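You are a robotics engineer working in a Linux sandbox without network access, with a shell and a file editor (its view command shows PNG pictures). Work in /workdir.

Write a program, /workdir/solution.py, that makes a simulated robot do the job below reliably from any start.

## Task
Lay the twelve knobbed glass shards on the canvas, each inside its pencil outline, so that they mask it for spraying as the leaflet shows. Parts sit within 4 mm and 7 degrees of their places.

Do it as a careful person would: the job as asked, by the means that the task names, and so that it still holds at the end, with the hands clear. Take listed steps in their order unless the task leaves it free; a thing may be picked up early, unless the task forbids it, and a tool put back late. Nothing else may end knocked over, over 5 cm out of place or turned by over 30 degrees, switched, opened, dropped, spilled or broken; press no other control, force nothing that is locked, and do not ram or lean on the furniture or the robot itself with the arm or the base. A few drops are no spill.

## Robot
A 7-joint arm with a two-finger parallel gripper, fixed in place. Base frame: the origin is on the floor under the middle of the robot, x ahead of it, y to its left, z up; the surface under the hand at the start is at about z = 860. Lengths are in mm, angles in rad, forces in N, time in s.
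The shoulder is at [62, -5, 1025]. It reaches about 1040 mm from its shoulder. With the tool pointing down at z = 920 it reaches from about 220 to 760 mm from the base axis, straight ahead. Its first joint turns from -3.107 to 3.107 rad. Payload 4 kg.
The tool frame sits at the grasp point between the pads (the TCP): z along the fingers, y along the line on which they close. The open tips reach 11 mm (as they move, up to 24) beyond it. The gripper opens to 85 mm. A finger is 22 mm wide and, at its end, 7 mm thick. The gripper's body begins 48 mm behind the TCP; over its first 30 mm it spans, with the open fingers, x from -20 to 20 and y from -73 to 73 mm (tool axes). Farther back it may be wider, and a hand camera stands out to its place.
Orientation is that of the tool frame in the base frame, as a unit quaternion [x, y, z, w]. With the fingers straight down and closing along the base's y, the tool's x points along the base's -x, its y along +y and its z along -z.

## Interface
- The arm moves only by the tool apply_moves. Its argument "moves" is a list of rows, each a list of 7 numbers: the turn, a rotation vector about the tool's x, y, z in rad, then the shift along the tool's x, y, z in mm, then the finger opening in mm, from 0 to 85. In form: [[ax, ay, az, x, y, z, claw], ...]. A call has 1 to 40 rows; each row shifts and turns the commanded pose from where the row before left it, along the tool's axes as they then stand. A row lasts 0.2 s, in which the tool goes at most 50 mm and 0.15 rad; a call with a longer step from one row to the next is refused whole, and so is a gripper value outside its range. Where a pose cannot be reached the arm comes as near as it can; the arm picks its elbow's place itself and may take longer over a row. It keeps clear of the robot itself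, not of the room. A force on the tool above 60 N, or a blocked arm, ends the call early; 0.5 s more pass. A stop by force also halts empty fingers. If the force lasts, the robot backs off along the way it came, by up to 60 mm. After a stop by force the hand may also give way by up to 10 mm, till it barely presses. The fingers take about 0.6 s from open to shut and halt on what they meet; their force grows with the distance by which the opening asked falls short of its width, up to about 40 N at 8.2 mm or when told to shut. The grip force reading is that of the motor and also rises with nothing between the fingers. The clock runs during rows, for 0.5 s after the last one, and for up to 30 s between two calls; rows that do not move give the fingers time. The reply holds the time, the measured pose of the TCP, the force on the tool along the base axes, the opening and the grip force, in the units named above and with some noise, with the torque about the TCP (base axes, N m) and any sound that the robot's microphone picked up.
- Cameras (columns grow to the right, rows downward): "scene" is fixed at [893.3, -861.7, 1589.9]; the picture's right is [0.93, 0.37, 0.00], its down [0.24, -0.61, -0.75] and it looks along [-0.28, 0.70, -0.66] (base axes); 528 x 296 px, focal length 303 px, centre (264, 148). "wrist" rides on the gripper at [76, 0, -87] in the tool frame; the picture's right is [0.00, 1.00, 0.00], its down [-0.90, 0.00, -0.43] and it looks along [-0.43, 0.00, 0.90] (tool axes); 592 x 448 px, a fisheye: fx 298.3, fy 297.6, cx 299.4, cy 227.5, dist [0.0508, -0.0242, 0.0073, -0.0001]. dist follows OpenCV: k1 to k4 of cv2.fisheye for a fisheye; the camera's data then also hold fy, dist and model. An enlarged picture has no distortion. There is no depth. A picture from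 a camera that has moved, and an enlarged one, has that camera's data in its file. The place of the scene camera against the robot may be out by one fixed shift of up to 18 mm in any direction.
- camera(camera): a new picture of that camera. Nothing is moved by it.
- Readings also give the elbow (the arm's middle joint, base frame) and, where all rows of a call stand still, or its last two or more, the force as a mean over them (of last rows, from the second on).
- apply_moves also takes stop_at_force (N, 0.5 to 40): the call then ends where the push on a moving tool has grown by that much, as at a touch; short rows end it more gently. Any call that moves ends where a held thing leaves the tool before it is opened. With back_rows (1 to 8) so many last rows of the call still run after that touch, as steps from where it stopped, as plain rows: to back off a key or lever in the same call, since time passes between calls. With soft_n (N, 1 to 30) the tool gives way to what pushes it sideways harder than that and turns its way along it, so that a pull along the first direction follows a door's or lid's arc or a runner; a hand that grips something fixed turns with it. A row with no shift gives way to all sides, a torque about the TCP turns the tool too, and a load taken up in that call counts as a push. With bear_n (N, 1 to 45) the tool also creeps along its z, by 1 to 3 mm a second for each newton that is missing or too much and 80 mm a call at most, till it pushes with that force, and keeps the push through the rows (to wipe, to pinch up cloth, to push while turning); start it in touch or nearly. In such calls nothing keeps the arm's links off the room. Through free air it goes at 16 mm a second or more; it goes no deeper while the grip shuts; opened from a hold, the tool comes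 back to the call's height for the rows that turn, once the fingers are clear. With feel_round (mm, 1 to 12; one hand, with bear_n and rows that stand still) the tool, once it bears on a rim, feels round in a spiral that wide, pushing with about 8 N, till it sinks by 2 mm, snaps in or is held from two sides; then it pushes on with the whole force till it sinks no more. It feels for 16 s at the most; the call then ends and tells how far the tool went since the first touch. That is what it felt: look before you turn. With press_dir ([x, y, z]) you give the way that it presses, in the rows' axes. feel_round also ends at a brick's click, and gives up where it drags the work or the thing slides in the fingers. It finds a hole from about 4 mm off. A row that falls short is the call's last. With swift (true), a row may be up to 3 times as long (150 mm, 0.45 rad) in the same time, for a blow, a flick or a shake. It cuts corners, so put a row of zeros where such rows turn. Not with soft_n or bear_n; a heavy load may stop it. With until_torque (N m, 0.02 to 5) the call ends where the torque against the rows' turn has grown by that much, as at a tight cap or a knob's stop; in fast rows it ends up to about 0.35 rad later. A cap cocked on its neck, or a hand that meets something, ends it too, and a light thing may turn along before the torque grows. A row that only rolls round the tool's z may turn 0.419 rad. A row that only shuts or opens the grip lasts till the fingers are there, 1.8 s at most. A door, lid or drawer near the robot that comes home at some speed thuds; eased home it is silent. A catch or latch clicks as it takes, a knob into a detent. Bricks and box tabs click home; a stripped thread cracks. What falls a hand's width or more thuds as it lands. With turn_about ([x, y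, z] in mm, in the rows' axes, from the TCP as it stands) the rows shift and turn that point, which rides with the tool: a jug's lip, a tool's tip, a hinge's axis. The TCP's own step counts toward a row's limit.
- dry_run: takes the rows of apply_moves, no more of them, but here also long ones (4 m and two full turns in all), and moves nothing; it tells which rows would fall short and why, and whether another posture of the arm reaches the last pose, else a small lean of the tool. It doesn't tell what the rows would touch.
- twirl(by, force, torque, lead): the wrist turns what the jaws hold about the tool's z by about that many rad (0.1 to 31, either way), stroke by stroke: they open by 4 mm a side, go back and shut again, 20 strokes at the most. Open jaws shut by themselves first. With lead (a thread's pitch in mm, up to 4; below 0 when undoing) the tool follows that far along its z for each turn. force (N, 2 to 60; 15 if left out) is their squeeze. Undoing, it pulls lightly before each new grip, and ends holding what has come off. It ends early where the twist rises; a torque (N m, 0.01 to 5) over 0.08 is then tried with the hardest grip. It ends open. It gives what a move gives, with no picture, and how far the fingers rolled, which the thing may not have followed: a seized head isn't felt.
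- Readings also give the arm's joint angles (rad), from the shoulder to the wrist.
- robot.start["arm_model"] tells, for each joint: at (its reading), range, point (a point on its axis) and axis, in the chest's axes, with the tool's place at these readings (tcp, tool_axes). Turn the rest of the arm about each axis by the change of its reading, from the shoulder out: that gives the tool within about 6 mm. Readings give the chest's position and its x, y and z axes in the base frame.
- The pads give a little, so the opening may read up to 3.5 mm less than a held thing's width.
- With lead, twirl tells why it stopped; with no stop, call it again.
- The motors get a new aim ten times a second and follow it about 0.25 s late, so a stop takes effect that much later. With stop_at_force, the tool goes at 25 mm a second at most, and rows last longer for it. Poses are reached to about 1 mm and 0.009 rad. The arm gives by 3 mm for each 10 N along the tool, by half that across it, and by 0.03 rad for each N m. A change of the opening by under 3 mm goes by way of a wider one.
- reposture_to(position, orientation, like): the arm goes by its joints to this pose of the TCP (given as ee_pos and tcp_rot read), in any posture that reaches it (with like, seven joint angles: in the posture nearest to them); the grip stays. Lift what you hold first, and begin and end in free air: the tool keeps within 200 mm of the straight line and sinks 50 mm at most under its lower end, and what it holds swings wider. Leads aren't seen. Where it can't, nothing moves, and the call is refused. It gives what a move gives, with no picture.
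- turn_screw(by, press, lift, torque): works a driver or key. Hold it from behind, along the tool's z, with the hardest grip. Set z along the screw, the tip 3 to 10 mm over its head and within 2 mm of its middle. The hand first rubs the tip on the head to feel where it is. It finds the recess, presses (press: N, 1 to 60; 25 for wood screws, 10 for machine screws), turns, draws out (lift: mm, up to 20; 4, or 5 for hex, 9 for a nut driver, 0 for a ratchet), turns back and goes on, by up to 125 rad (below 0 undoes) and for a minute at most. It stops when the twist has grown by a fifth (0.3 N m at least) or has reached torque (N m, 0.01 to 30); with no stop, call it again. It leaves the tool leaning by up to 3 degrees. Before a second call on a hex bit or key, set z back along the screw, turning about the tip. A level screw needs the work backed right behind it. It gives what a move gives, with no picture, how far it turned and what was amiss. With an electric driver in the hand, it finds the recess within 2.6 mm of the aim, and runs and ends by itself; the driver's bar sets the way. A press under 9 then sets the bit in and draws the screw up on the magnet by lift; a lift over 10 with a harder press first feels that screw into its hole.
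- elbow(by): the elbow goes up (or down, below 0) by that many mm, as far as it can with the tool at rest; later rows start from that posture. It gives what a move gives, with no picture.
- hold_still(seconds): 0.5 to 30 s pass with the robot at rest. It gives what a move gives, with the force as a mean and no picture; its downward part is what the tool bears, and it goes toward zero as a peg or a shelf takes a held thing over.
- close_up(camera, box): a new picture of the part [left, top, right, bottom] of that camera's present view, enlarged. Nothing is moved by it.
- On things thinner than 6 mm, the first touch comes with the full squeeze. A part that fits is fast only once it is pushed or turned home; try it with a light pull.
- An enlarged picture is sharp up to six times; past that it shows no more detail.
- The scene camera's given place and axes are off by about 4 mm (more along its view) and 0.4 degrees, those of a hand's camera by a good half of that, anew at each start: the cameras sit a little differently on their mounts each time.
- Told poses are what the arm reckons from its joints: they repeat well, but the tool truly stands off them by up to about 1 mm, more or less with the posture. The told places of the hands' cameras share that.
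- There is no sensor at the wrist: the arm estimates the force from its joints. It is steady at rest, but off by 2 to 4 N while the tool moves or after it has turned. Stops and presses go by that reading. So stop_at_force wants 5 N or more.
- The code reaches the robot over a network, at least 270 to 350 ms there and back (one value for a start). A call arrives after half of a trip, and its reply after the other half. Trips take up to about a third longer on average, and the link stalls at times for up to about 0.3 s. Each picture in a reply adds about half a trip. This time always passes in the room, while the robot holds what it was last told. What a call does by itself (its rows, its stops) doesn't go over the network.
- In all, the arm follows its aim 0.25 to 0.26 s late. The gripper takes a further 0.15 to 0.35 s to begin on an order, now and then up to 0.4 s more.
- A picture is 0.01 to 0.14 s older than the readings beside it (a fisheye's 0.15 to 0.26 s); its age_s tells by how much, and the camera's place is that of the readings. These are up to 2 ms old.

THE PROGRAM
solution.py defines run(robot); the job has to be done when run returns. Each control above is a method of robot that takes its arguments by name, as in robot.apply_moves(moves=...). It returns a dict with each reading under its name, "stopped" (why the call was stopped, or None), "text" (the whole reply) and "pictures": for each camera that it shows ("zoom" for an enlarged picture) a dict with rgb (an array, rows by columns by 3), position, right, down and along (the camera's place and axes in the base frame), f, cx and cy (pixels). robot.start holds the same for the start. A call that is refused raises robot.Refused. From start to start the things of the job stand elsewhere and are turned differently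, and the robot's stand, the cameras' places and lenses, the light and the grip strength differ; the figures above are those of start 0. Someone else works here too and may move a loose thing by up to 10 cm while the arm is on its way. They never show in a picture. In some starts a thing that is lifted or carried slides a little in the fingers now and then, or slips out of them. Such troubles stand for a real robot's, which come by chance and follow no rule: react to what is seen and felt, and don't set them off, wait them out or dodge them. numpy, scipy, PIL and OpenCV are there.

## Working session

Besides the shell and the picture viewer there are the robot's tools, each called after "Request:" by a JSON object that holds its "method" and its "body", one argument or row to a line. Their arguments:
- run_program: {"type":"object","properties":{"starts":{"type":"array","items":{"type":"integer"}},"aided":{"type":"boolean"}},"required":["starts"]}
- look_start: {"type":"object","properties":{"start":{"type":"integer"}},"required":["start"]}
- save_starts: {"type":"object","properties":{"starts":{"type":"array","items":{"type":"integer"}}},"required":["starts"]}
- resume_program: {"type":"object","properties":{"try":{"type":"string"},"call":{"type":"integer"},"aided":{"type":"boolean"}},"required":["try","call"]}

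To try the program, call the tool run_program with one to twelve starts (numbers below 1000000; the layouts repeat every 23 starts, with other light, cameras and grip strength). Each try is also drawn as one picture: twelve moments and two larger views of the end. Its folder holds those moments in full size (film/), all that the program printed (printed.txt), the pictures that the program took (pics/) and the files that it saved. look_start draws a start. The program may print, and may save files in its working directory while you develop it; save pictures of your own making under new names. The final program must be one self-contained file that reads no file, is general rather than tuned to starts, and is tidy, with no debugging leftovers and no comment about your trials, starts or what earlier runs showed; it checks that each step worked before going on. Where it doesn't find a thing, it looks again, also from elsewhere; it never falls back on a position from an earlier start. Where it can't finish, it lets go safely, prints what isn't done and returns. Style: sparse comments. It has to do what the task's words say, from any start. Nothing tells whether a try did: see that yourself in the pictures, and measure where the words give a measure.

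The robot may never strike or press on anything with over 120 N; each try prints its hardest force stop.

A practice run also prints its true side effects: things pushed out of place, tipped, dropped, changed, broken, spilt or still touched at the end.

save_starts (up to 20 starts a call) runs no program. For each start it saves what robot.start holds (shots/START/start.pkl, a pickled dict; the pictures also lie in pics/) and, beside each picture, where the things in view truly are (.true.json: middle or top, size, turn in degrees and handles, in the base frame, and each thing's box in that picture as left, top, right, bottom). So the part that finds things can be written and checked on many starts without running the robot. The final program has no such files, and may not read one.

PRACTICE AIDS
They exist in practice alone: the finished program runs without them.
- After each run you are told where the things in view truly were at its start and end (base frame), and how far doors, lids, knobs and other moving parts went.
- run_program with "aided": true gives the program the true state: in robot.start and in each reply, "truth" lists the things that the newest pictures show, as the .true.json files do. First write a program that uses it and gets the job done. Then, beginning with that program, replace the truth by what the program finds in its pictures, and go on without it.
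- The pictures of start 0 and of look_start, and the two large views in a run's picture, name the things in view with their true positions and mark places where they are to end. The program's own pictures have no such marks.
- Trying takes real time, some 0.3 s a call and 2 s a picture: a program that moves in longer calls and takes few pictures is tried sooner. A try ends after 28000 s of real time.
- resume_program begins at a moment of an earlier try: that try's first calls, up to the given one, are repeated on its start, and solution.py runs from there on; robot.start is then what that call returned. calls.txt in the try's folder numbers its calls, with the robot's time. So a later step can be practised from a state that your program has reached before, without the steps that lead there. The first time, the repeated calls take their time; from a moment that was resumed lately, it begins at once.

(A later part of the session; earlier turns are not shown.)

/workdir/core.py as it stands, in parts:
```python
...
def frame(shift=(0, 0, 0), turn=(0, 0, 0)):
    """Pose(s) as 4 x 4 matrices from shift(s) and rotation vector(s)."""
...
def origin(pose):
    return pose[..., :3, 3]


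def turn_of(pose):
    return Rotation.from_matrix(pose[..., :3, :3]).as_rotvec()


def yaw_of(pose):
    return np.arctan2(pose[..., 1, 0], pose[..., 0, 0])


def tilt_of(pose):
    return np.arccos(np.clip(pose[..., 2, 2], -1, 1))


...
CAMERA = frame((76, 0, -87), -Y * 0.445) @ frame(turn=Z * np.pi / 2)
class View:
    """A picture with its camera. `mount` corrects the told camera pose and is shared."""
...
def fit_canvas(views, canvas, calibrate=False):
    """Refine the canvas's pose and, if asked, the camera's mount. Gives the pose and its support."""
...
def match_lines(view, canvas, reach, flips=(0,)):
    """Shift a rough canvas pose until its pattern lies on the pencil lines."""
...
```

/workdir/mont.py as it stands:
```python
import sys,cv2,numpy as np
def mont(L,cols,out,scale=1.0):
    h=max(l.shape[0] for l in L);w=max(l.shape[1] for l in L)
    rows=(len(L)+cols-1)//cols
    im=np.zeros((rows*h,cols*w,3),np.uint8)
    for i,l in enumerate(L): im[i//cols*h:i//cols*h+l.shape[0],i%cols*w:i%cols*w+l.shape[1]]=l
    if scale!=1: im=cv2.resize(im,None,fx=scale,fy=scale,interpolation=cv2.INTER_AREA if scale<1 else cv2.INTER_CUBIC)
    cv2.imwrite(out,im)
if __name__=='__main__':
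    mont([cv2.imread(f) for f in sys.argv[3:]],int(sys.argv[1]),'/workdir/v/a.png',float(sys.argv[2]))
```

```bash
cd /workdir; grep -v apply_moves runs/006_start3/dev.txt | head -75 | cut -c1-170; grep -n -B14 -A3 STOP runs/006_start3/dev.txt | cut -c1-200 | head -40; grep -o 'arm -*[0-9]* dz -*[0-9]*' runs/006_start3/dev.txt | sort -k2 -n | head -12 | tr '\n' ';'
```

```text
[0] > do
[4] find_leaflet pics [0] [ 432.3 -128.7  860. ] tilt 0.0 yaw 0.0 0.4s
[4] find_frame pics [0] [ 567.6 -127.8  894. ] tilt 0.0 yaw 0.0 1.0s
[6] match_lines pics [1] [ 567.1 -129.3  895. ] tilt 0.0 yaw 0.0 0.7s
[8] match_lines pics [2] [ 568.1 -129.8  893. ] tilt 0.0 yaw 0.0 0.4s
[10] match_lines pics [3] [ 564.1 -126.3  892. ] tilt 0.0 yaw 0.0 0.3s
[12] match_lines pics [4] [ 564.1 -126.8  895. ] tilt 0.0 yaw 0.0 0.3s
[15] match_lines pics [5] [ 564.6 -132.3  895. ] tilt 0.0 yaw 0.0 0.5s
[17] match_lines pics [6] [ 564.6 -133.3  893. ] tilt 0.0 yaw 0.0 0.3s
[17] fit_canvas pics [1, 2, 3, 4, 5, 6] [ 564.1 -129.7  892.4] tilt 0.1 yaw -0.0 s=1.00 mount [0.3 2.2 1.6] [-2.8  2.5  0.8] 0.2s
[17] fit_canvas pics [1, 2, 3, 4, 5, 6] [ 564.1 -129.7  892.4] tilt 0.1 yaw -0.0 s=1.00 mount [0.3 2.2 1.6] [-2.8  2.5  0.8] 0.2s
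[17] > survey 0
[35] find_cans pics [0, 8, 10, 12, 14, 16, 18] [[647.6450008692218, 374.29687143721935, 858.3655018720356]] 3.9s
[35] identify pics [7] [(10, 0.86, '[ 486.  -520.7  867.3] tilt 0.6 yaw 36.4'), (4, 0.3, '')] 0.1s
[35] identify pics [7] [(8, 0.9, '[ 575.9 -513.6  865.9] tilt 0.5 yaw -31.7'), (0, 0.37, '')] 0.1s
[35] identify pics [7] [(11, 0.9, '[ 546.7 -392.1  865.9] tilt 0.6 yaw -56.1'), (6, 0.4, '')] 0.1s
[35] identify pics [7] [(4, 0.77, '[ 474.5 -336.5  866. ] tilt 0.4 yaw -51.7'), (5, 0.53, '')] 0.1s
[35] identify pics [9] [(7, 0.86, '[ 648.1 -470.4  868.1] tilt 0.6 yaw 44.6'), (9, 0.43, '')] 0.1s
[35] identify pics [9] [(6, 0.89, '[ 643.8 -352.7  868.1] tilt 0.9 yaw -44.9'), (8, 0.43, '')] 0.1s
[35] identify pics [11] [(2, 0.84, '[ 720.2 -203.2  868.6] tilt 0.8 yaw 100.0'), (4, 0.68, '')] 0.1s
[35] identify pics [11] [(9, 0.69, '[674.7  88.1 867.1] tilt 1.4 yaw -166.9'), (2, 0.62, '')] 0.1s
[35] identify pics [13] [(1, 0.89, '[567.2  91.6 865.8] tilt 0.7 yaw -22.2'), (8, 0.42, '')] 0.1s
[35] identify pics [13] [(3, 0.73, '[687.7 265.5 866.2] tilt 8.4 yaw -79.6'), (0, 0.3, '')] 0.1s
[35] identify pics [13] [(0, 0.82, '[488.2 157.  866.8] tilt 1.8 yaw 77.6'), (8, 0.37, '')] 0.1s
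[35] identify pics [13] [(5, 0.66, '[576.5 261.2 864.4] tilt 1.4 yaw 82.4'), (4, 0.59, '')] 0.1s
[35] > lay 0
[35] > examine kind 0 [488.2 157.  866.8] tilt 1.8 yaw 77.6
[39] identify pics [19, 20] [(0, 0.78, '[489.9 156.7 869.7] tilt 0.8 yaw 77.4'), (8, 0.29, '')] 0.3s
[39] > plan kind 0 [489.9 156.7 869.7] tilt 0.8 yaw 77.4
[39] plan -> pitch 0.00 goal [ 504.7 -209.4  896.5] tilt 0.1 yaw -0.0
[39] > pick kind 0 [489.9 156.7 869.7] tilt 0.8 yaw 77.4
[41] fit_shard pics [21] kind 0 [490.  156.4 869.9] tilt 1.7 yaw 77.4 s=0.82 moved 0.4 0.0s
[44] > put
[46] fit_shard pics [22] kind 0 [ 504.6 -210.4  930.5] tilt 0.7 yaw -0.2 s=0.83 moved 1.6 0.0s
[48] fit_shard pics [23] kind 0 [ 504.6 -209.4  902.7] tilt 0.6 yaw -0.2 s=0.86 moved 1.2 0.0s
[50] fit_shard pics [24] kind 0 [ 505.3 -210.   897.2] tilt 0.1 yaw -0.1 s=0.84 moved 1.1 0.0s
[52] > examine kind 0 [ 505.3 -210.   897.2] tilt 0.1 yaw -0.1
[54] fit_shard pics [25] kind 0 [ 505.2 -209.4  896.7] tilt 0.6 yaw -0.0 s=0.86 moved 0.8 0.0s
[54] > lay 1
[54] > examine kind 1 [567.2  91.6 865.8] tilt 0.7 yaw -22.2
[58] identify pics [26, 27] [(1, 0.84, '[568.4  92.4 869.3] tilt 0.8 yaw -22.1'), (6, 0.33, '')] 0.4s
[58] > plan kind 1 [568.4  92.4 869.3] tilt 0.8 yaw -22.1
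[58] plan -> pitch 0.00 goal [ 503.6 -127.2  896.4] tilt 0.1 yaw -0.0
[58] > pick kind 1 [568.4  92.4 869.3] tilt 0.8 yaw -22.1
[60] fit_shard pics [28] kind 1 [567.3  92.5 868.2] tilt 1.8 yaw -21.9 s=0.89 moved 1.5 0.0s
[63] > put
[65] fit_shard pics [29] kind 1 [ 504.7 -127.3  929.8] tilt 0.4 yaw -0.2 s=0.82 moved 1.4 0.0s
[67] fit_shard pics [30] kind 1 [ 503.3 -127.6  903.6] tilt 0.2 yaw 0.3 s=0.93 moved 0.6 0.0s
[69] fit_shard pics [31] kind 1 [ 504.6 -127.   896.9] tilt 0.5 yaw -0.3 s=0.94 moved 0.4 0.0s
[72] fit_shard pics [32] kind 1 [ 504.4 -127.3  897.2] tilt 1.1 yaw 0.2 s=0.91 moved 0.8 0.0s
[74] > examine kind 1 [ 504.4 -127.3  897.2] tilt 1.1 yaw 0.2
[76] fit_shard pics [33] kind 1 [ 504.8 -128.   895.4] tilt 0.3 yaw 0.2 s=0.79 moved 2.0 0.0s
[76] > lay 2
[76] > examine kind 2 [ 720.2 -203.2  868.6] tilt 0.8 yaw 100.0
[80] identify pics [34, 35] [(2, 0.76, '[ 720.6 -203.8  865. ] tilt 1.0 yaw 100.1'), (9, 0.58, '')] 0.3s
[80] > plan kind 2 [ 720.6 -203.8  865. ] tilt 1.0 yaw 100.1
[80] plan -> pitch 0.30 goal [ 536.3 -167.4  896.4] tilt 0.1 yaw -0.0
[80] > pick kind 2 [ 720.6 -203.8  865. ] tilt 1.0 yaw 100.1
[82] fit_shard pics [36] kind 2 [ 721.4 -203.5  864.7] tilt 0.9 yaw 100.0 s=0.84 moved 0.9 0.0s
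[85] > put
[87] fit_shard pics [37] kind 2 [ 536.3 -169.1  928.3] tilt 2.2 yaw -0.1 s=0.73 moved 2.1 0.0s
[89] fit_shard pics [38] kind 2 [ 536.5 -166.1  903.1] tilt 1.7 yaw -0.0 s=0.68 moved 0.9 0.0s
[91] fit_shard pics [39] kind 2 [ 536.7 -168.2  898.1] tilt 1.3 yaw -0.1 s=0.77 moved 1.3 0.0s
[93] > examine kind 2 [ 536.7 -168.2  898.1] tilt 1.3 yaw -0.1
[95] fit_shard pics [40] kind 2 [ 536.4 -167.7  898.5] tilt 0.2 yaw -0.0 s=0.84 moved 0.8 0.0s
[95] > lay 3
[95] > examine kind 3 [687.7 265.5 866.2] tilt 8.4 yaw -79.6
[99] identify pics [41, 42] [(3, 0.69, '[687.5 264.2 868.9] tilt 8.8 yaw -79.5'), (0, 0.21, '')] 0.4s
[99] > plan kind 3 [687.5 264.2 868.9] tilt 8.8 yaw -79.5
[99] plan -> pitch 0.42 goal [513.5 -47.7 896.3] tilt 0.1 yaw -0.0
[99] > pick kind 3 [687.5 264.2 868.9] tilt 8.8 yaw -79.5
[101] fit_shard pics [43] kind 3 [687.4 263.9 869.6] tilt 7.5 yaw -79.7 s=0.82 moved 0.7 0.0s
[104] > put
[106] fit_shard pics [44] kind 3 [514.1 -46.7 928.3] tilt 1.5 yaw 0.1 s=0.82 moved 1.7 0.0s
[108] fit_shard pics [45] kind 3 [512.4 -47.9 903.3] tilt 1.2 yaw -0.1 s=0.88 moved 1.2 0.0s
178-[138] > pick kind 4 [ 566.9 -175.1  899.8] tilt 0.5 yaw -0.1
179-[139]    apply_moves 7 t 240.7 [566.8, -174.7, 956.0] F [-0.3, 1.9, 0.3] gap 29.4 arm 48 dz -36 j [0.16, 0.73, 0.94, 1.34, -0.58, 1.35, 0.43]  
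180-[140] fit_shard pics [57] kind 4 [ 566.6 -174.8  899.3] tilt 2.0 yaw -0.1 s=0.65 moved 0.6 0.0s
181-[141]    apply_moves 9 t 243.8 [567.5, -175.0, 926.0] F [0.6, -2.6, 1.0] gap 29.4 arm 35 dz -37 j [0.13, 0.78, 0.91, 1.33, -0.59, 1.34, 0.42]  
182-[142]    apply_moves 2 t 245.6 [567.6, -175.0, 926.3] F [0.4, -2.7, 0.9] gap 16.4 arm 35 dz -37 j [0.13, 0.78, 0.91, 1.33, -0.59, 1.34, 0.42]  
183-[143]    apply_moves 4 t 247.2 [567.4, -174.7, 960.8] F [-2.4, -1.4, -1.4] gap 16.4 arm 41 dz -37 j [0.14, 0.75, 0.94, 1.27, -0.58, 1.42, 0.4]  
184-[143] > put
185-[144]    apply_moves 2 t 248.5 [567.2, -175.3, 955.0] F [-1.8, -1.0, -1.0] gap 16.4 arm 45 dz -37 j [0.15, 0.74, 0.94, 1.33, -0.58, 1.36, 0.42]  
186-[145] fit_shard pics [58] kind 4 [ 567.8 -176.1  927.4] tilt 0.3 yaw -0.1 s=0.77 moved 1.3 0.0s
187-[146]    apply_moves 5 t 250.8 [566.9, -174.2, 930.7] F [-0.9, -0.7, 0.6] gap 16.4 arm 41 dz -38 j [0.16, 0.76, 0.92, 1.38, -0.59, 1.3, 0.43]  
188-[147] fit_shard pics [59] kind 4 [ 567.1 -175.2  902.4] tilt 0.2 yaw 0.0 s=0.81 moved 0.9 0.0s
189-[148]    apply_moves 6 t 253.3 [567.4, -174.7, 926.8] F [-0.4, -0.3, 4.4] gap 16.4 arm 40 dz -38 j [0.15, 0.76, 0.92, 1.38, -0.6, 1.29, 0.44]  
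190-[149] fit_shard pics [60] kind 4 [ 568.8 -175.7  899.2] tilt 0.4 yaw -0.1 s=0.64 moved 1.4 0.0s
191-[150]    apply_moves 2 t 255.0 [566.8, -174.6, 930.9] F [-1.4, -0.9, -2.4] gap 16.4 arm 41 dz -37 j [0.16, 0.76, 0.92, 1.38, -0.59, 1.3, 0.43]  
192:[151]    apply_moves 6 t 257.2 [566.7, -174.2, 926.7] F [1.1, 0.4, 2.0] gap 16.4 arm 39 dz -39 j [0.15, 0.76, 0.93, 1.38, -0.61, 1.3, 0.45] STOP stopped in row 6: the force on the tool changed by 
193-[152]    hold_still 0 t 258.5 [566.8, -174.3, 926.7] F [1.2, 0.6, 1.5] gap 16.4 arm 39 dz -39 j [0.16, 0.76, 0.93, 1.38, -0.61, 1.3, 0.45]  
194-[153] fit_shard pics [61] kind 4 [ 568.3 -175.1  899.6] tilt 1.1 yaw 0.0 s=0.62 moved 0.5 0.0s
195-[154]    apply_moves 2 t 260.6 [566.8, -174.4, 926.7] F [1.1, 0.2, 1.1] gap 22.9 arm 39 dz -39 j [0.16, 0.76, 0.93, 1.38, -0.61, 1.3, 0.45]  
--
257-[199] > pick kind 4 [ 567.  -175.3  899.4] tilt 0.4 yaw -0.3
258-[200]    apply_moves 4 t 318.9 [567.0, -175.3, 955.8] F [-1.0, 1.4, 1.5] gap 29.4 arm 48 dz -33 j [0.14, 0.72, 0.91, 1.33, -0.56, 1.35, 0.41]  
259-[201] fit_shard pics [78] kind 4 [ 568.1 -175.6  899.1] tilt 1.1 yaw -2.3 s=0.59 moved 1.2 0.0s
260-[202]    apply_moves 9 t 322.0 [568.8, -175.5, 925.3] F [0.1, -0.1, -0.5] gap 29.4 arm 38 dz -36 j [0.13, 0.77, 0.89, 1.35, -0.59, 1.31, 0.39]  
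261-[203]    apply_moves 2 t 323.6 [568.8, -175.5, 925.4] F [-0.1, -0.4, -0.8] gap 16.4 arm 38 dz -36 j [0.13, 0.77, 0.89, 1.35, -0.59, 1.31, 0.39]  
262-[204]    apply_moves 4 t 325.2 [568.7, -175.8, 959.3] F [1.0, -0.6, -4.1] gap 16.4 arm 44 dz -35 j [0.13, 0.74, 0.92, 1.29, -0.57, 1.4, 0.37]  
263-[204] > put
264-[205]    apply_moves 2 t 326.4 [567.8, -175.0, 954.6] F [0.7, -0.4, -3.0] gap 16.4 arm 48 dz -34 j [0.15, 0.73, 0.91, 1.33, -0.57, 1.34, 0.41]  
265-[206] fit_shard pics [79] kind 4 [ 566.9 -175.6  927.4] tilt 0.3 yaw 1.6 s=0.77 moved 1.3 0.0s
266-[207]    apply_moves 5 t 328.8 [567.5, -174.7, 930.2] F [0.3, 0.4, -1.8] gap 16.4 arm 43 dz -36 j [0.15, 0.74, 0.9, 1.39, -0.58, 1.27, 0.4]  
267-[208] fit_shard pics [80] kind 4 [ 566.5 -175.1  902.4] tilt 0.2 yaw 0.1 s=0.80 moved 0.7 0.0s
268-[209]    apply_moves 6 t 331.2 [568.1, -174.1, 926.2] F [-1.5, -0.2, 3.7] gap 16.4 arm 42 dz -37 j [0.15, 0.75, 0.9, 1.39, -0.59, 1.27, 0.4]  
269-[210] fit_shard pics [81] kind 4 [ 567.9 -174.4  898.6] tilt 0.9 yaw -0.1 s=0.66 moved 0.7 0.0s
270-[211]    apply_moves 2 t 332.9 [568.3, -174.1, 930.4] F [-0.9, -1.6, -2.3] gap 16.4 arm 43 dz -37 j [0.16, 0.74, 0.9, 1.38, -0.58, 1.27, 0.39]  
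271:[212]    apply_moves 6 t 334.9 [567.2, -175.1, 926.5] F [0.7, 1.1, 3.9] gap 16.4 arm 45 dz -36 j [0.16, 0.74, 0.9, 1.41, -0.58, 1.25, 0.4] STOP stopped in row 6: the force on the tool changed by a
272-[213]    hold_still 0 t 336.2 [567.2, -175.1, 926.5] F [0.5, 1.0, 3.6] gap 16.4 arm 45 dz -36 j [0.16, 0.74, 0.9, 1.41, -0.58, 1.25, 0.4]  
273-[214] fit_shard pics [82] kind 4 [ 567.  -176.5  899.6] tilt 0.6 yaw -0.2 s=0.80 moved 1.0 0.0s
274-[215]    apply_moves 2 t 337.9 [567.2, -175.1, 932.6] F [2.4, 0.7, 0.1] gap 16.4 arm 46 dz -35 j [0.16, 0.74, 0.9, 1.4, -0.58, 1.26, 0.39]  
275:[216]    apply_moves 7 t 340.3 [568.2, -174.3, 925.8] F [-1.9, -1.5, 2.5] gap 16.4 arm 43 dz -35 j [0.15, 0.74, 0.89, 1.4, -0.58, 1.26, 0.4] STOP stopped in row 7: the force on the tool changed by
276-[217]    hold_still 0 t 341.6 [568.2, -174.2, 925.8] F [-1.8, -1.4, 1.8] gap 16.4 arm 43 dz -35 j [0.15, 0.74, 0.89, 1.4, -0.58, 1.26, 0.4]  
277-[218] fit_shard pics [83] kind 4 [ 568.2 -175.1  899.2] tilt 1.1 yaw 0.8 s=0.70 moved 0.5 0.0s
arm -40 dz -73;arm -40 dz -73;arm -34 dz -69;arm -31 dz -70;arm -19 dz -64;arm -17 dz -64;arm -10 dz -61;arm -3 dz -37;arm -3 dz -37;arm -2 dz -19;arm -2 dz -23;arm -2 dz -24;
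```

View /workdir/runs/006_start3/film.png

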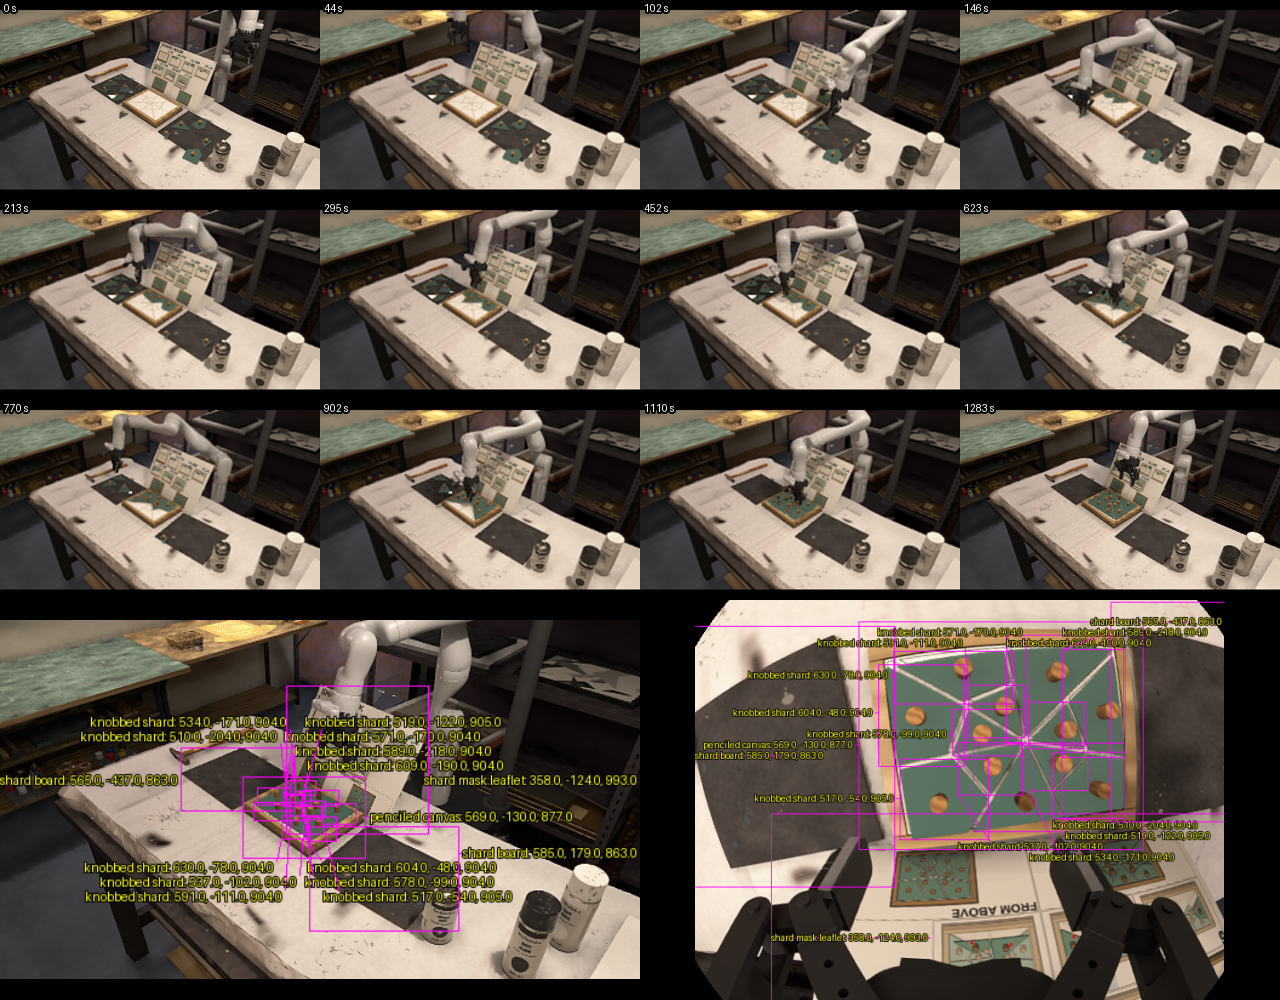

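```bash
cd /workdir; cat > off.py <<'E'
import pickle,glob,os,time,sys
from core import *
from mont import mont
np.set_printoptions(precision=1,suppress=True,linewidth=170)
def P(p): return '%s tilt %.1f yaw %.1f' % (origin(p), np.degrees(tilt_of(p)), np.degrees(yaw_of(p)))
class Run:
    def __init__(s,name):
        s.dir=glob.glob('/workdir/runs/%s*'%name)[0]; d=pickle.load(open(s.dir+'/log.pkl','rb')); s.__dict__.update(d)
        files=sorted([f for f in glob.glob(s.dir+'/pics/*.png') if not os.path.basename(f).startswith('000')],key=lambda f:int(os.path.basename(f).split('_')[0]))
        s.pics=[];last=s.start
        for n,(name,kw,e) in enumerate(s.log):
            if 'ee_pos' in e: last=e
            for c,p in e['pictures'].items(): s.pics.append((p,last,n+1,c))
        s.files=files
    def rgb(s,i):
        p=s.pics[i][0]
        return cv2.imdecode(p['png'],1) if 'png' in p else cv2.imread(s.files[i])[...,::-1]
    def view(s,i):
        p,last,n,c=s.pics[i]
        return View({**p,'rgb':s.rgb(i)},s.mount,last['finger_gap'])
    def tool(s,e): return frame(e['ee_pos'],Rotation.from_quat(e['tcp_rot']).as_rotvec())
E
cat > t2.py <<'E'
from off import *
r=Run('006');print(len(r.pics),len(r.files))
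for i in [22,23,24,25,29,30,31,32,33,37,38,39,40,44,45,47,52,53,56,57]:
    v=r.view(i);c=match_lines(v,r.canvas,9)
    e=r.pics[i][1];d=inv(r.tool(e))@v.told@inv(CAMERA)
    print(i,P(c),'%.2f'%fit_canvas([v],c)[1],'cam-vs-reading',origin(d),turn_of(d)*1000,np.round(e['joint angles'],2)[:3])
E
python3 t2.py; grep -E 'apply_moves [0-9]{2} ' runs/006_start3/dev.txt | head -32 | sed 's/F \[.*gap//; s/apply_moves//'; grep -B3 'blocked' runs/006_start3/dev.txt | cut -c1-170
```

```text
321 321
22 [ 564.1 -129.7  892.4] tilt 0.1 yaw -0.0 0.90 cam-vs-reading [-1.3  0.8 -0.1] [-0.6  1.2 -0.6] [0.1 0.6 0.8]
23 [ 564.6 -129.7  892.4] tilt 0.1 yaw -0.3 0.86 cam-vs-reading [-1.1  0.5 -0.2] [-0.5 -0.7 -0.5] [0.1 0.6 0.8]
24 [ 564.6 -130.2  893.4] tilt 0.1 yaw -0.3 0.85 cam-vs-reading [-0.9  0.9  0. ] [ 0.4  0.3 -0.2] [0.1 0.6 0.8]
25 [ 564.1 -129.7  892.4] tilt 0.1 yaw 0.2 0.92 cam-vs-reading [-0.5  0.8 -0. ] [-2.3 -0.8 -0.3] [0.4 0.3 1. ]
29 [ 564.1 -129.7  892.4] tilt 0.1 yaw -0.0 0.94 cam-vs-reading [-1.1 -0.2  0.1] [-1.3 -0.9 -1.8] [0.1 0.5 0.6]
30 [ 564.1 -130.2  892.4] tilt 0.1 yaw -0.3 0.93 cam-vs-reading [-1.2  0.2 -0.3] [-0.2 -0.8  0.2] [0.1 0.5 0.6]
31 [ 563.6 -129.7  892.4] tilt 0.1 yaw -0.3 0.95 cam-vs-reading [-1.4 -0.2 -0.1] [-1.3 -1.7  0.9] [0.1 0.5 0.6]
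32 [ 563.6 -129.7  892.4] tilt 0.1 yaw -0.0 0.95 cam-vs-reading [-1.6 -0.1 -0.5] [-1.5 -0.2 -0.4] [0.1 0.5 0.6]
33 [ 564.1 -130.2  892.4] tilt 0.1 yaw -0.0 0.98 cam-vs-reading [-1.2  0.2 -0.4] [-0.8  1.1 -0.2] [0.2 0.2 0.7]
37 [ 568.6 -128.2  880.4] tilt 0.1 yaw -0.0 0.55 cam-vs-reading [-0.2  1.1  0.2] [-1.3  0.1 -0.2] [0.6 0.7 1.2]
38 [ 565.6 -129.2  880.4] tilt 0.1 yaw -1.5 0.72 cam-vs-reading [-0.2  1.1 -0.2] [0.7 1.7 0.6] [0.5 0.7 1.2]
39 [ 564.1 -129.7  892.4] tilt 0.1 yaw 0.2 0.83 cam-vs-reading [ 0.1  1.1 -0.1] [ 0.2  1.6 -1.3] [0.5 0.8 1.2]
40 [ 564.1 -129.7  892.4] tilt 0.1 yaw -0.0 0.95 cam-vs-reading [-0.1  0.9 -0.1] [-0.7  0.3  1.2] [0.6 0.6 1.2]
44 [ 556.6 -126.7  886.4] tilt 0.1 yaw -0.6 0.41 cam-vs-reading [ 0.2 -0.9 -0.1] [-0.7 -1.3  0.1] [-0.2  0.6  0.2]
45 [ 566.6 -126.2  883.4] tilt 0.1 yaw -0.3 0.54 cam-vs-reading [ 0.7 -1.  -0.3] [ 1.6  0.3 -0.2] [-0.2  0.6  0.2]
47 [ 564.1 -129.7  893.4] tilt 0.1 yaw 0.2 0.95 cam-vs-reading [-0.7 -0.6 -0.6] [ 1.6  0.4 -1.8] [-0.   0.3  0.5]
52 [ 563.1 -129.2  891.4] tilt 0.1 yaw 0.2 0.79 cam-vs-reading [-1.3  0.1 -0. ] [-1.5 -0.9 -1.2] [0.1 0.7 0.8]
53 [ 561.1 -130.2  883.4] tilt 0.1 yaw -0.3 0.59 cam-vs-reading [-1.4  0.2 -0.3] [-0.7  0.6 -1.6] [0.1 0.7 0.8]
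56 [ 564.1 -129.7  890.4] tilt 0.1 yaw -0.0 0.80 cam-vs-reading [-1.2  0.1 -0.5] [-1.   0.7 -0.1] [0.2 0.4 0.9]
57 [ 559.1 -124.7  882.4] tilt 0.1 yaw -0.3 0.81 cam-vs-reading [-1.5  0.5 -0.3] [-1.  -0.2 -0.5] [0.2 0.7 0.9]
[2]     10 t 4.4 [306.2, 218.4, 1205.5]  85.2  j [0.76, 0.06, 0.04, 1.29, -0.0, 1.8, -0.0]  
[3]     13 t 7.8 [480.5, -41.0, 1194.1]  85.2  j [0.34, 0.12, 0.54, 1.29, -0.09, 1.55, 0.09]  
[9]     18 t 21.1 [568.3, -127.1, 1049.8]  85.2 arm 89 dz -0 j [-0.09, 0.54, 0.2, 1.13, -0.0, 1.49, 1.51]  
[13]     40 t 34.1 [580.7, -51.6, 1022.9]  85.2 arm 65 dz -34 j [0.6, 0.73, 0.94, 1.2, -0.13, 1.44, -1.36]  
[18]     14 t 44.2 [401.0, -424.6, 1143.0]  85.2 arm 97 dz -17 j [-0.36, 0.52, 0.89, 1.02, -0.31, 1.56, -0.42]  
[24]     12 t 51.8 [653.6, -90.2, 1142.7]  85.2 arm 52 dz -13 j [0.17, 0.71, 0.75, 0.62, -0.32, 1.77, -0.8]  
[27]     12 t 55.9 [619.2, 195.8, 1141.2]  85.2 arm 63 dz -11 j [0.63, 0.75, 0.72, 0.52, -0.29, 1.87, -1.13]  
[40]     13 t 78.1 [489.1, 156.6, 925.8]  30.4 arm 114 dz -5 j [0.65, 0.48, 0.44, 1.68, -0.22, 1.02, 0.51]  
[45]     15 t 88.3 [505.0, -209.5, 956.0]  16.4 arm 76 dz -21 j [0.05, 0.59, 0.81, 1.51, -0.43, 1.23, 0.12]  
[55]     13 t 102.5 [529.6, 125.0, 962.3]  29.4 arm 125 dz -23 j [0.98, 0.53, 0.91, 1.65, -0.28, 1.02, -0.75]  
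[64]     10 t 118.3 [503.6, -127.8, 956.0]  16.4 arm 99 dz -9 j [0.12, 0.48, 0.6, 1.61, -0.29, 1.14, 0.72]  
[77]     10 t 135.8 [670.1, -202.9, 967.4]  29.4 arm 44 dz -12 j [-0.09, 0.74, 0.57, 1.12, -0.52, 1.2, 0.66]  
[86]     23 t 153.4 [536.0, -163.1, 956.4]  16.4 arm 64 dz -62 j [0.55, 0.71, 1.23, 1.63, -0.5, 1.06, -0.68]  
[96]     17 t 168.4 [643.5, 246.1, 964.2]  30.1 arm 75 dz -14 j [0.7, 0.73, 0.62, 1.18, -0.46, 1.15, 0.29]  
[100]     16 t 176.5 [690.3, 260.9, 927.6]  30.1 arm 44 dz -13 j [0.57, 0.83, 0.53, 1.1, -0.61, 1.09, 0.52]  
[105]     25 t 188.6 [516.8, -53.2, 957.9]  16.4 arm 76 dz -1 j [-0.2, 0.61, 0.23, 1.39, -0.43, 1.46, 2.44]  
[113]     12 t 200.3 [490.6, -91.8, 996.0]  30.1 arm 123 dz -3 j [-0.04, 0.35, 0.45, 1.66, -0.4, 1.2, 1.72]  
[115]     12 t 204.2 [453.6, -381.5, 964.5]  30.1 arm 74 dz -8 j [-0.64, 0.72, 0.49, 1.15, -0.5, 1.48, 2.25]  
[117]     12 t 207.9 [463.7, -342.0, 977.3]  30.1 arm 56 dz -23 j [-0.21, 0.7, 0.78, 1.24, -0.31, 1.4, 1.45]  
[119]     18 t 213.4 [473.1, -339.2, 926.2]  30.1 arm 32 dz -51 j [-0.17, 0.8, 1.03, 1.38, -0.7, 1.35, 0.31]  
[124]     10 t 222.2 [566.1, -174.7, 954.3]  16.4 arm 51 dz -29 j [0.12, 0.71, 0.85, 1.33, -0.52, 1.33, 0.72]  
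[318]     17 t 473.5 [526.4, 268.6, 964.3]  29.4 arm 133 dz -30 j [1.16, 0.61, 0.93, 1.53, -0.44, 1.04, -0.32]  
[327]     17 t 490.0 [540.6, -99.4, 955.3]  16.4 arm 59 dz -52 j [0.43, 0.7, 1.13, 1.51, -0.65, 1.34, -0.63]  
[337]     11 t 504.2 [624.2, -306.5, 966.8]  29.4 arm 13 dz -46 j [-0.01, 0.88, 1.01, 1.07, -0.64, 1.31, -0.3]  
[359]     11 t 537.1 [598.9, -467.2, 966.1]  29.4 arm 15 dz -8 j [-0.64, 0.98, 0.51, 0.6, -0.58, 1.48, 0.85]  
[363]     17 t 545.0 [640.8, -459.5, 933.0]  29.4 arm -19 dz -64 j [-0.07, 1.01, 1.07, 1.15, -0.66, 0.83, -0.31] STOP stopped in row 16: the arm was blocked (upper arm on something outside); the commanded pose is now the measured one 
[373]     22 t 565.7 [576.3, -85.9, 959.3]  16.4 arm 2 dz -118 j [0.6, 1.15, 1.44, 1.08, -0.52, 1.67, -1.57]  
[382]     17 t 580.5 [548.4, -50.6, 998.8]  30.1 arm 94 dz -48 j [0.74, 0.62, 1.22, 1.56, -0.46, 1.19, -0.59]  
[386]     14 t 586.6 [576.6, -93.9, 956.7]  30.1 arm 48 dz -26 j [0.24, 0.73, 0.8, 1.26, -0.45, 1.43, 0.34]  
[523]     17 t 769.7 [527.3, -505.0, 964.2]  30.1 arm 30 dz -19 j [-0.65, 0.92, 0.71, 0.8, -0.72, 1.43, 0.97]  
[532]     22 t 787.6 [590.3, -40.2, 957.2]  16.4 arm 103 dz -21 j [0.53, 0.51, 0.87, 1.71, -0.55, 0.84, 0.36]  
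[580]     33 t 856.4 [702.6, 100.0, 928.7]  29.4 arm 31 dz -2 j [0.39, 0.84, 0.26, 1.0, 0.07, 1.21, 1.99]  
[362] > plan kind 7 [ 648.1 -469.7  869.9] tilt 1.0 yaw 44.6
[362] plan -> pitch 0.62 goal [572.3 -94.7 896.3] tilt 0.1 yaw -0.0
[362] > pick kind 7 [ 648.1 -469.7  869.9] tilt 1.0 yaw 44.6
[363]    apply_moves 17 t 545.0 [640.8, -459.5, 933.0] F [-0.6, 0.6, -1.3] gap 29.4 arm -19 dz -64 j [-0.07, 1.01, 1.07, 1.15, -0.66, 0.83, -0.31] STOP stopped in row 16:
[363] RETRY pick stopped on the way: stopped in row 16: the arm was blocked (upper arm on something outside); the commanded pose is now the measured one
```

```bash
cd /workdir && ls && wc -l src/*.py && cat build.sh && cat src/a_model.py
```

```text
build.sh
bundle.py
col.py
core.py
explib.py
leaf.py
leaf2.py
mont.py
off.py
pattern.pkl
pics
runs
shots
solution.py
src
start0
t1.py
t2.py
truth.py
v
vis0.py
  152 src/a_model.py
  364 src/b_vision.py
  166 src/c_plan.py
  474 src/d_job.py
   73 src/dev.py
 1229 total
#!/bin/bash
cd /workdir
{ cat src/a_model.py; echo; echo; cat src/b_vision.py; echo; echo; cat src/c_plan.py; echo; echo; cat src/d_job.py; } > core.py
cp core.py solution.py
if [ "$1" != final ]; then cat src/dev.py $2 >> solution.py; fi
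python3 -c "import solution"
"""Lay the twelve knobbed glass shards inside their pencil outlines on the canvas."""
from dataclasses import dataclass
from itertools import product

import cv2
import numpy as np
from numpy.linalg import inv, norm
from scipy.spatial.transform import Rotation

# The leaflet's pattern in mm from the canvas's middle, two shards to a step, in its order.
OUTLINES = [
    [(-33.4, -117.0), (-23.2, -76.4), (-58.6, -32.2), (-87.0, -43.7), (-87.0, -117.0)],
    [(-7.7, -7.6), (-87.0, 54.2), (-87.0, -39.4)],
    [(-21.9, -71.4), (-7.0, -11.3), (-54.4, -30.5)],
    [(-55.9, 34.9), (-11.1, 64.6), (-14.8, 117.0), (-87.0, 117.0), (-87.0, 59.0)],
    [(29.4, -54.4), (-3.0, -12.8), (-17.0, -69.2)],
    [(-6.4, -3.8), (-10.8, 60.2), (-52.6, 32.4)],
    [(78.6, -117.0), (32.2, -57.7), (-18.2, -73.6), (-29.0, -117.0)],
    [(33.5, 43.3), (-7.0, 64.2), (-2.2, -2.5)],
    [(36.0, 46.4), (87.0, 111.6), (87.0, 117.0), (-10.6, 117.0), (-7.1, 68.9)],
    [(51.2, -2.3), (38.3, 42.6), (0.3, -5.9)],
    [(87.0, 0.1), (87.0, 104.9), (41.4, 46.6), (55.4, -2.0)],
    [(83.8, -117.0), (87.0, -117.0), (87.0, -3.7), (-0.1, -9.7)],
]
GLASS, KNOB_R, KNOB_H = 4.0, 8.0, 20.0
CLOTH, FRAME, CANVAS_H = (90.0, 120.0), (110.0, 140.0), 34.0
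BOARD_H = 6.0
LEAFLET_HALF, LEAFLET_DEEP, LEAFLET_TOP = 210.0, 193.0, (-153.0, 265.0)
LEAFLET_PANELS = [(-147, -56, 29, 87), (64, 139, 21, 78), (-86, -14, 128, 159), (16, 87, 121, 159)]
CAN_R, CAN_H = 34.0, 200.0
TABLE_Z = 860.0

WIDE, OPEN, LOOSE, SHUT = 85.0, 30.0, 23.0, 6.0
X, Y, Z = np.eye(3)


class GiveUp(Exception):
    pass


def unit(v):
    return v / np.maximum(norm(v, axis=-1, keepdims=True), 1e-9)


def dot(a, b):
    return (a * b).sum(-1)


def ramp(v, low, high):
    return np.clip((v - low) / (high - low), 0, 1)


def frame(shift=(0, 0, 0), turn=(0, 0, 0)):
    """Pose(s) as 4 x 4 matrices from shift(s) and rotation vector(s)."""
    shift, turn = np.broadcast_arrays(np.asarray(shift, float), np.asarray(turn, float))
    pose = np.zeros(shift.shape[:-1] + (4, 4))
    pose[..., :3, :3] = Rotation.from_rotvec(turn.copy()).as_matrix()
    pose[..., :3, 3] = shift
    pose[..., 3, 3] = 1
    return pose


def origin(pose):
    return pose[..., :3, 3]


def turn_of(pose):
    return Rotation.from_matrix(pose[..., :3, :3]).as_rotvec()


def yaw_of(pose):
    return np.arctan2(pose[..., 1, 0], pose[..., 0, 0])


def tilt_of(pose):
    return np.arccos(np.clip(pose[..., 2, 2], -1, 1))


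def turned(pose, vectors):
    return vectors @ np.swapaxes(pose[..., :3, :3], -1, -2)


def placed(pose, points):
    return turned(pose, points) + (origin(pose)[:, None] if pose.ndim == 3 else origin(pose))


def raised(pose, height):
    return frame(Z * height) @ pose


def apart(a, b):
    """Distance and angle between two poses."""
    return norm(origin(a) - origin(b)), norm(turn_of(inv(a) @ b))


def grid(*axes):
    return np.stack(np.meshgrid(*axes, indexing="ij"), -1).reshape(-1, len(axes)).astype(float)


def span(half, step):
    return np.linspace(-half, half, 2 * int(round(half / step)) + 1)


def circle(count):
    angle = np.arange(count) * 2 * np.pi / count
    return np.c_[np.cos(angle), np.sin(angle), 0 * angle]


def rectangle(half, grow=0.0):
    return np.array([(-1, -1), (1, -1), (1, 1), (-1, 1)]) * np.add(half, grow)


def rim(corners, step, trim=1.5):
    """Points along a counter-clockwise polygon, and their outward normals."""
    corners = np.c_[corners, np.zeros(len(corners))]
    points, normals = [], []
    for a, b in zip(corners, np.roll(corners, -1, 0)):
        length = norm(b - a)
        if length > 2 * trim:
            at = np.linspace(trim, length - trim, max(2, int(length / step)))
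            points.append(a + at[:, None] * unit(b - a))
            normals.append(np.tile(np.cross(unit(b - a), Z), (len(at), 1)))
    return np.vstack(points), np.vstack(normals)


def tip_reach(gap):
    """How far the finger tips reach beyond the TCP at this opening."""
    return np.sqrt(57.0 ** 2 - (gap / 2 - 6) ** 2) - 33.0


class Shape:
    """One shard; its frame is on top of the glass, at the foot of the knob."""

    def __init__(self, outline):
        moments = cv2.moments(np.array(outline, np.float32))
        middle = np.array([moments["m10"], moments["m01"]]) / moments["m00"]
        self.home = frame((*middle, GLASS))
        self.corners = np.array(outline) - middle
        self.radius = norm(self.corners, axis=1).max()
        self.points, self.normals = rim(self.corners, 2.0)
        points, normals = rim(self.corners, self.radius / 7, 5.0)
        self.inside = points - 2 * normals
        self.outside = points + 2.5 * normals - Z * GLASS / 2
        edge = rim(self.corners, 14.0, 0.0)[0]
        self.underside = np.vstack([edge, edge[::2] * 0.6, [0 * Z]]) - Z * GLASS


SHAPES = [Shape(outline) for outline in OUTLINES]
KINDS = range(len(SHAPES))
KNOB = Z * KNOB_H / 2
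DOWN = frame(turn=X * np.pi)
CAMERA = frame((76, 0, -87), -Y * 0.445) @ frame(turn=Z * np.pi / 2)
```

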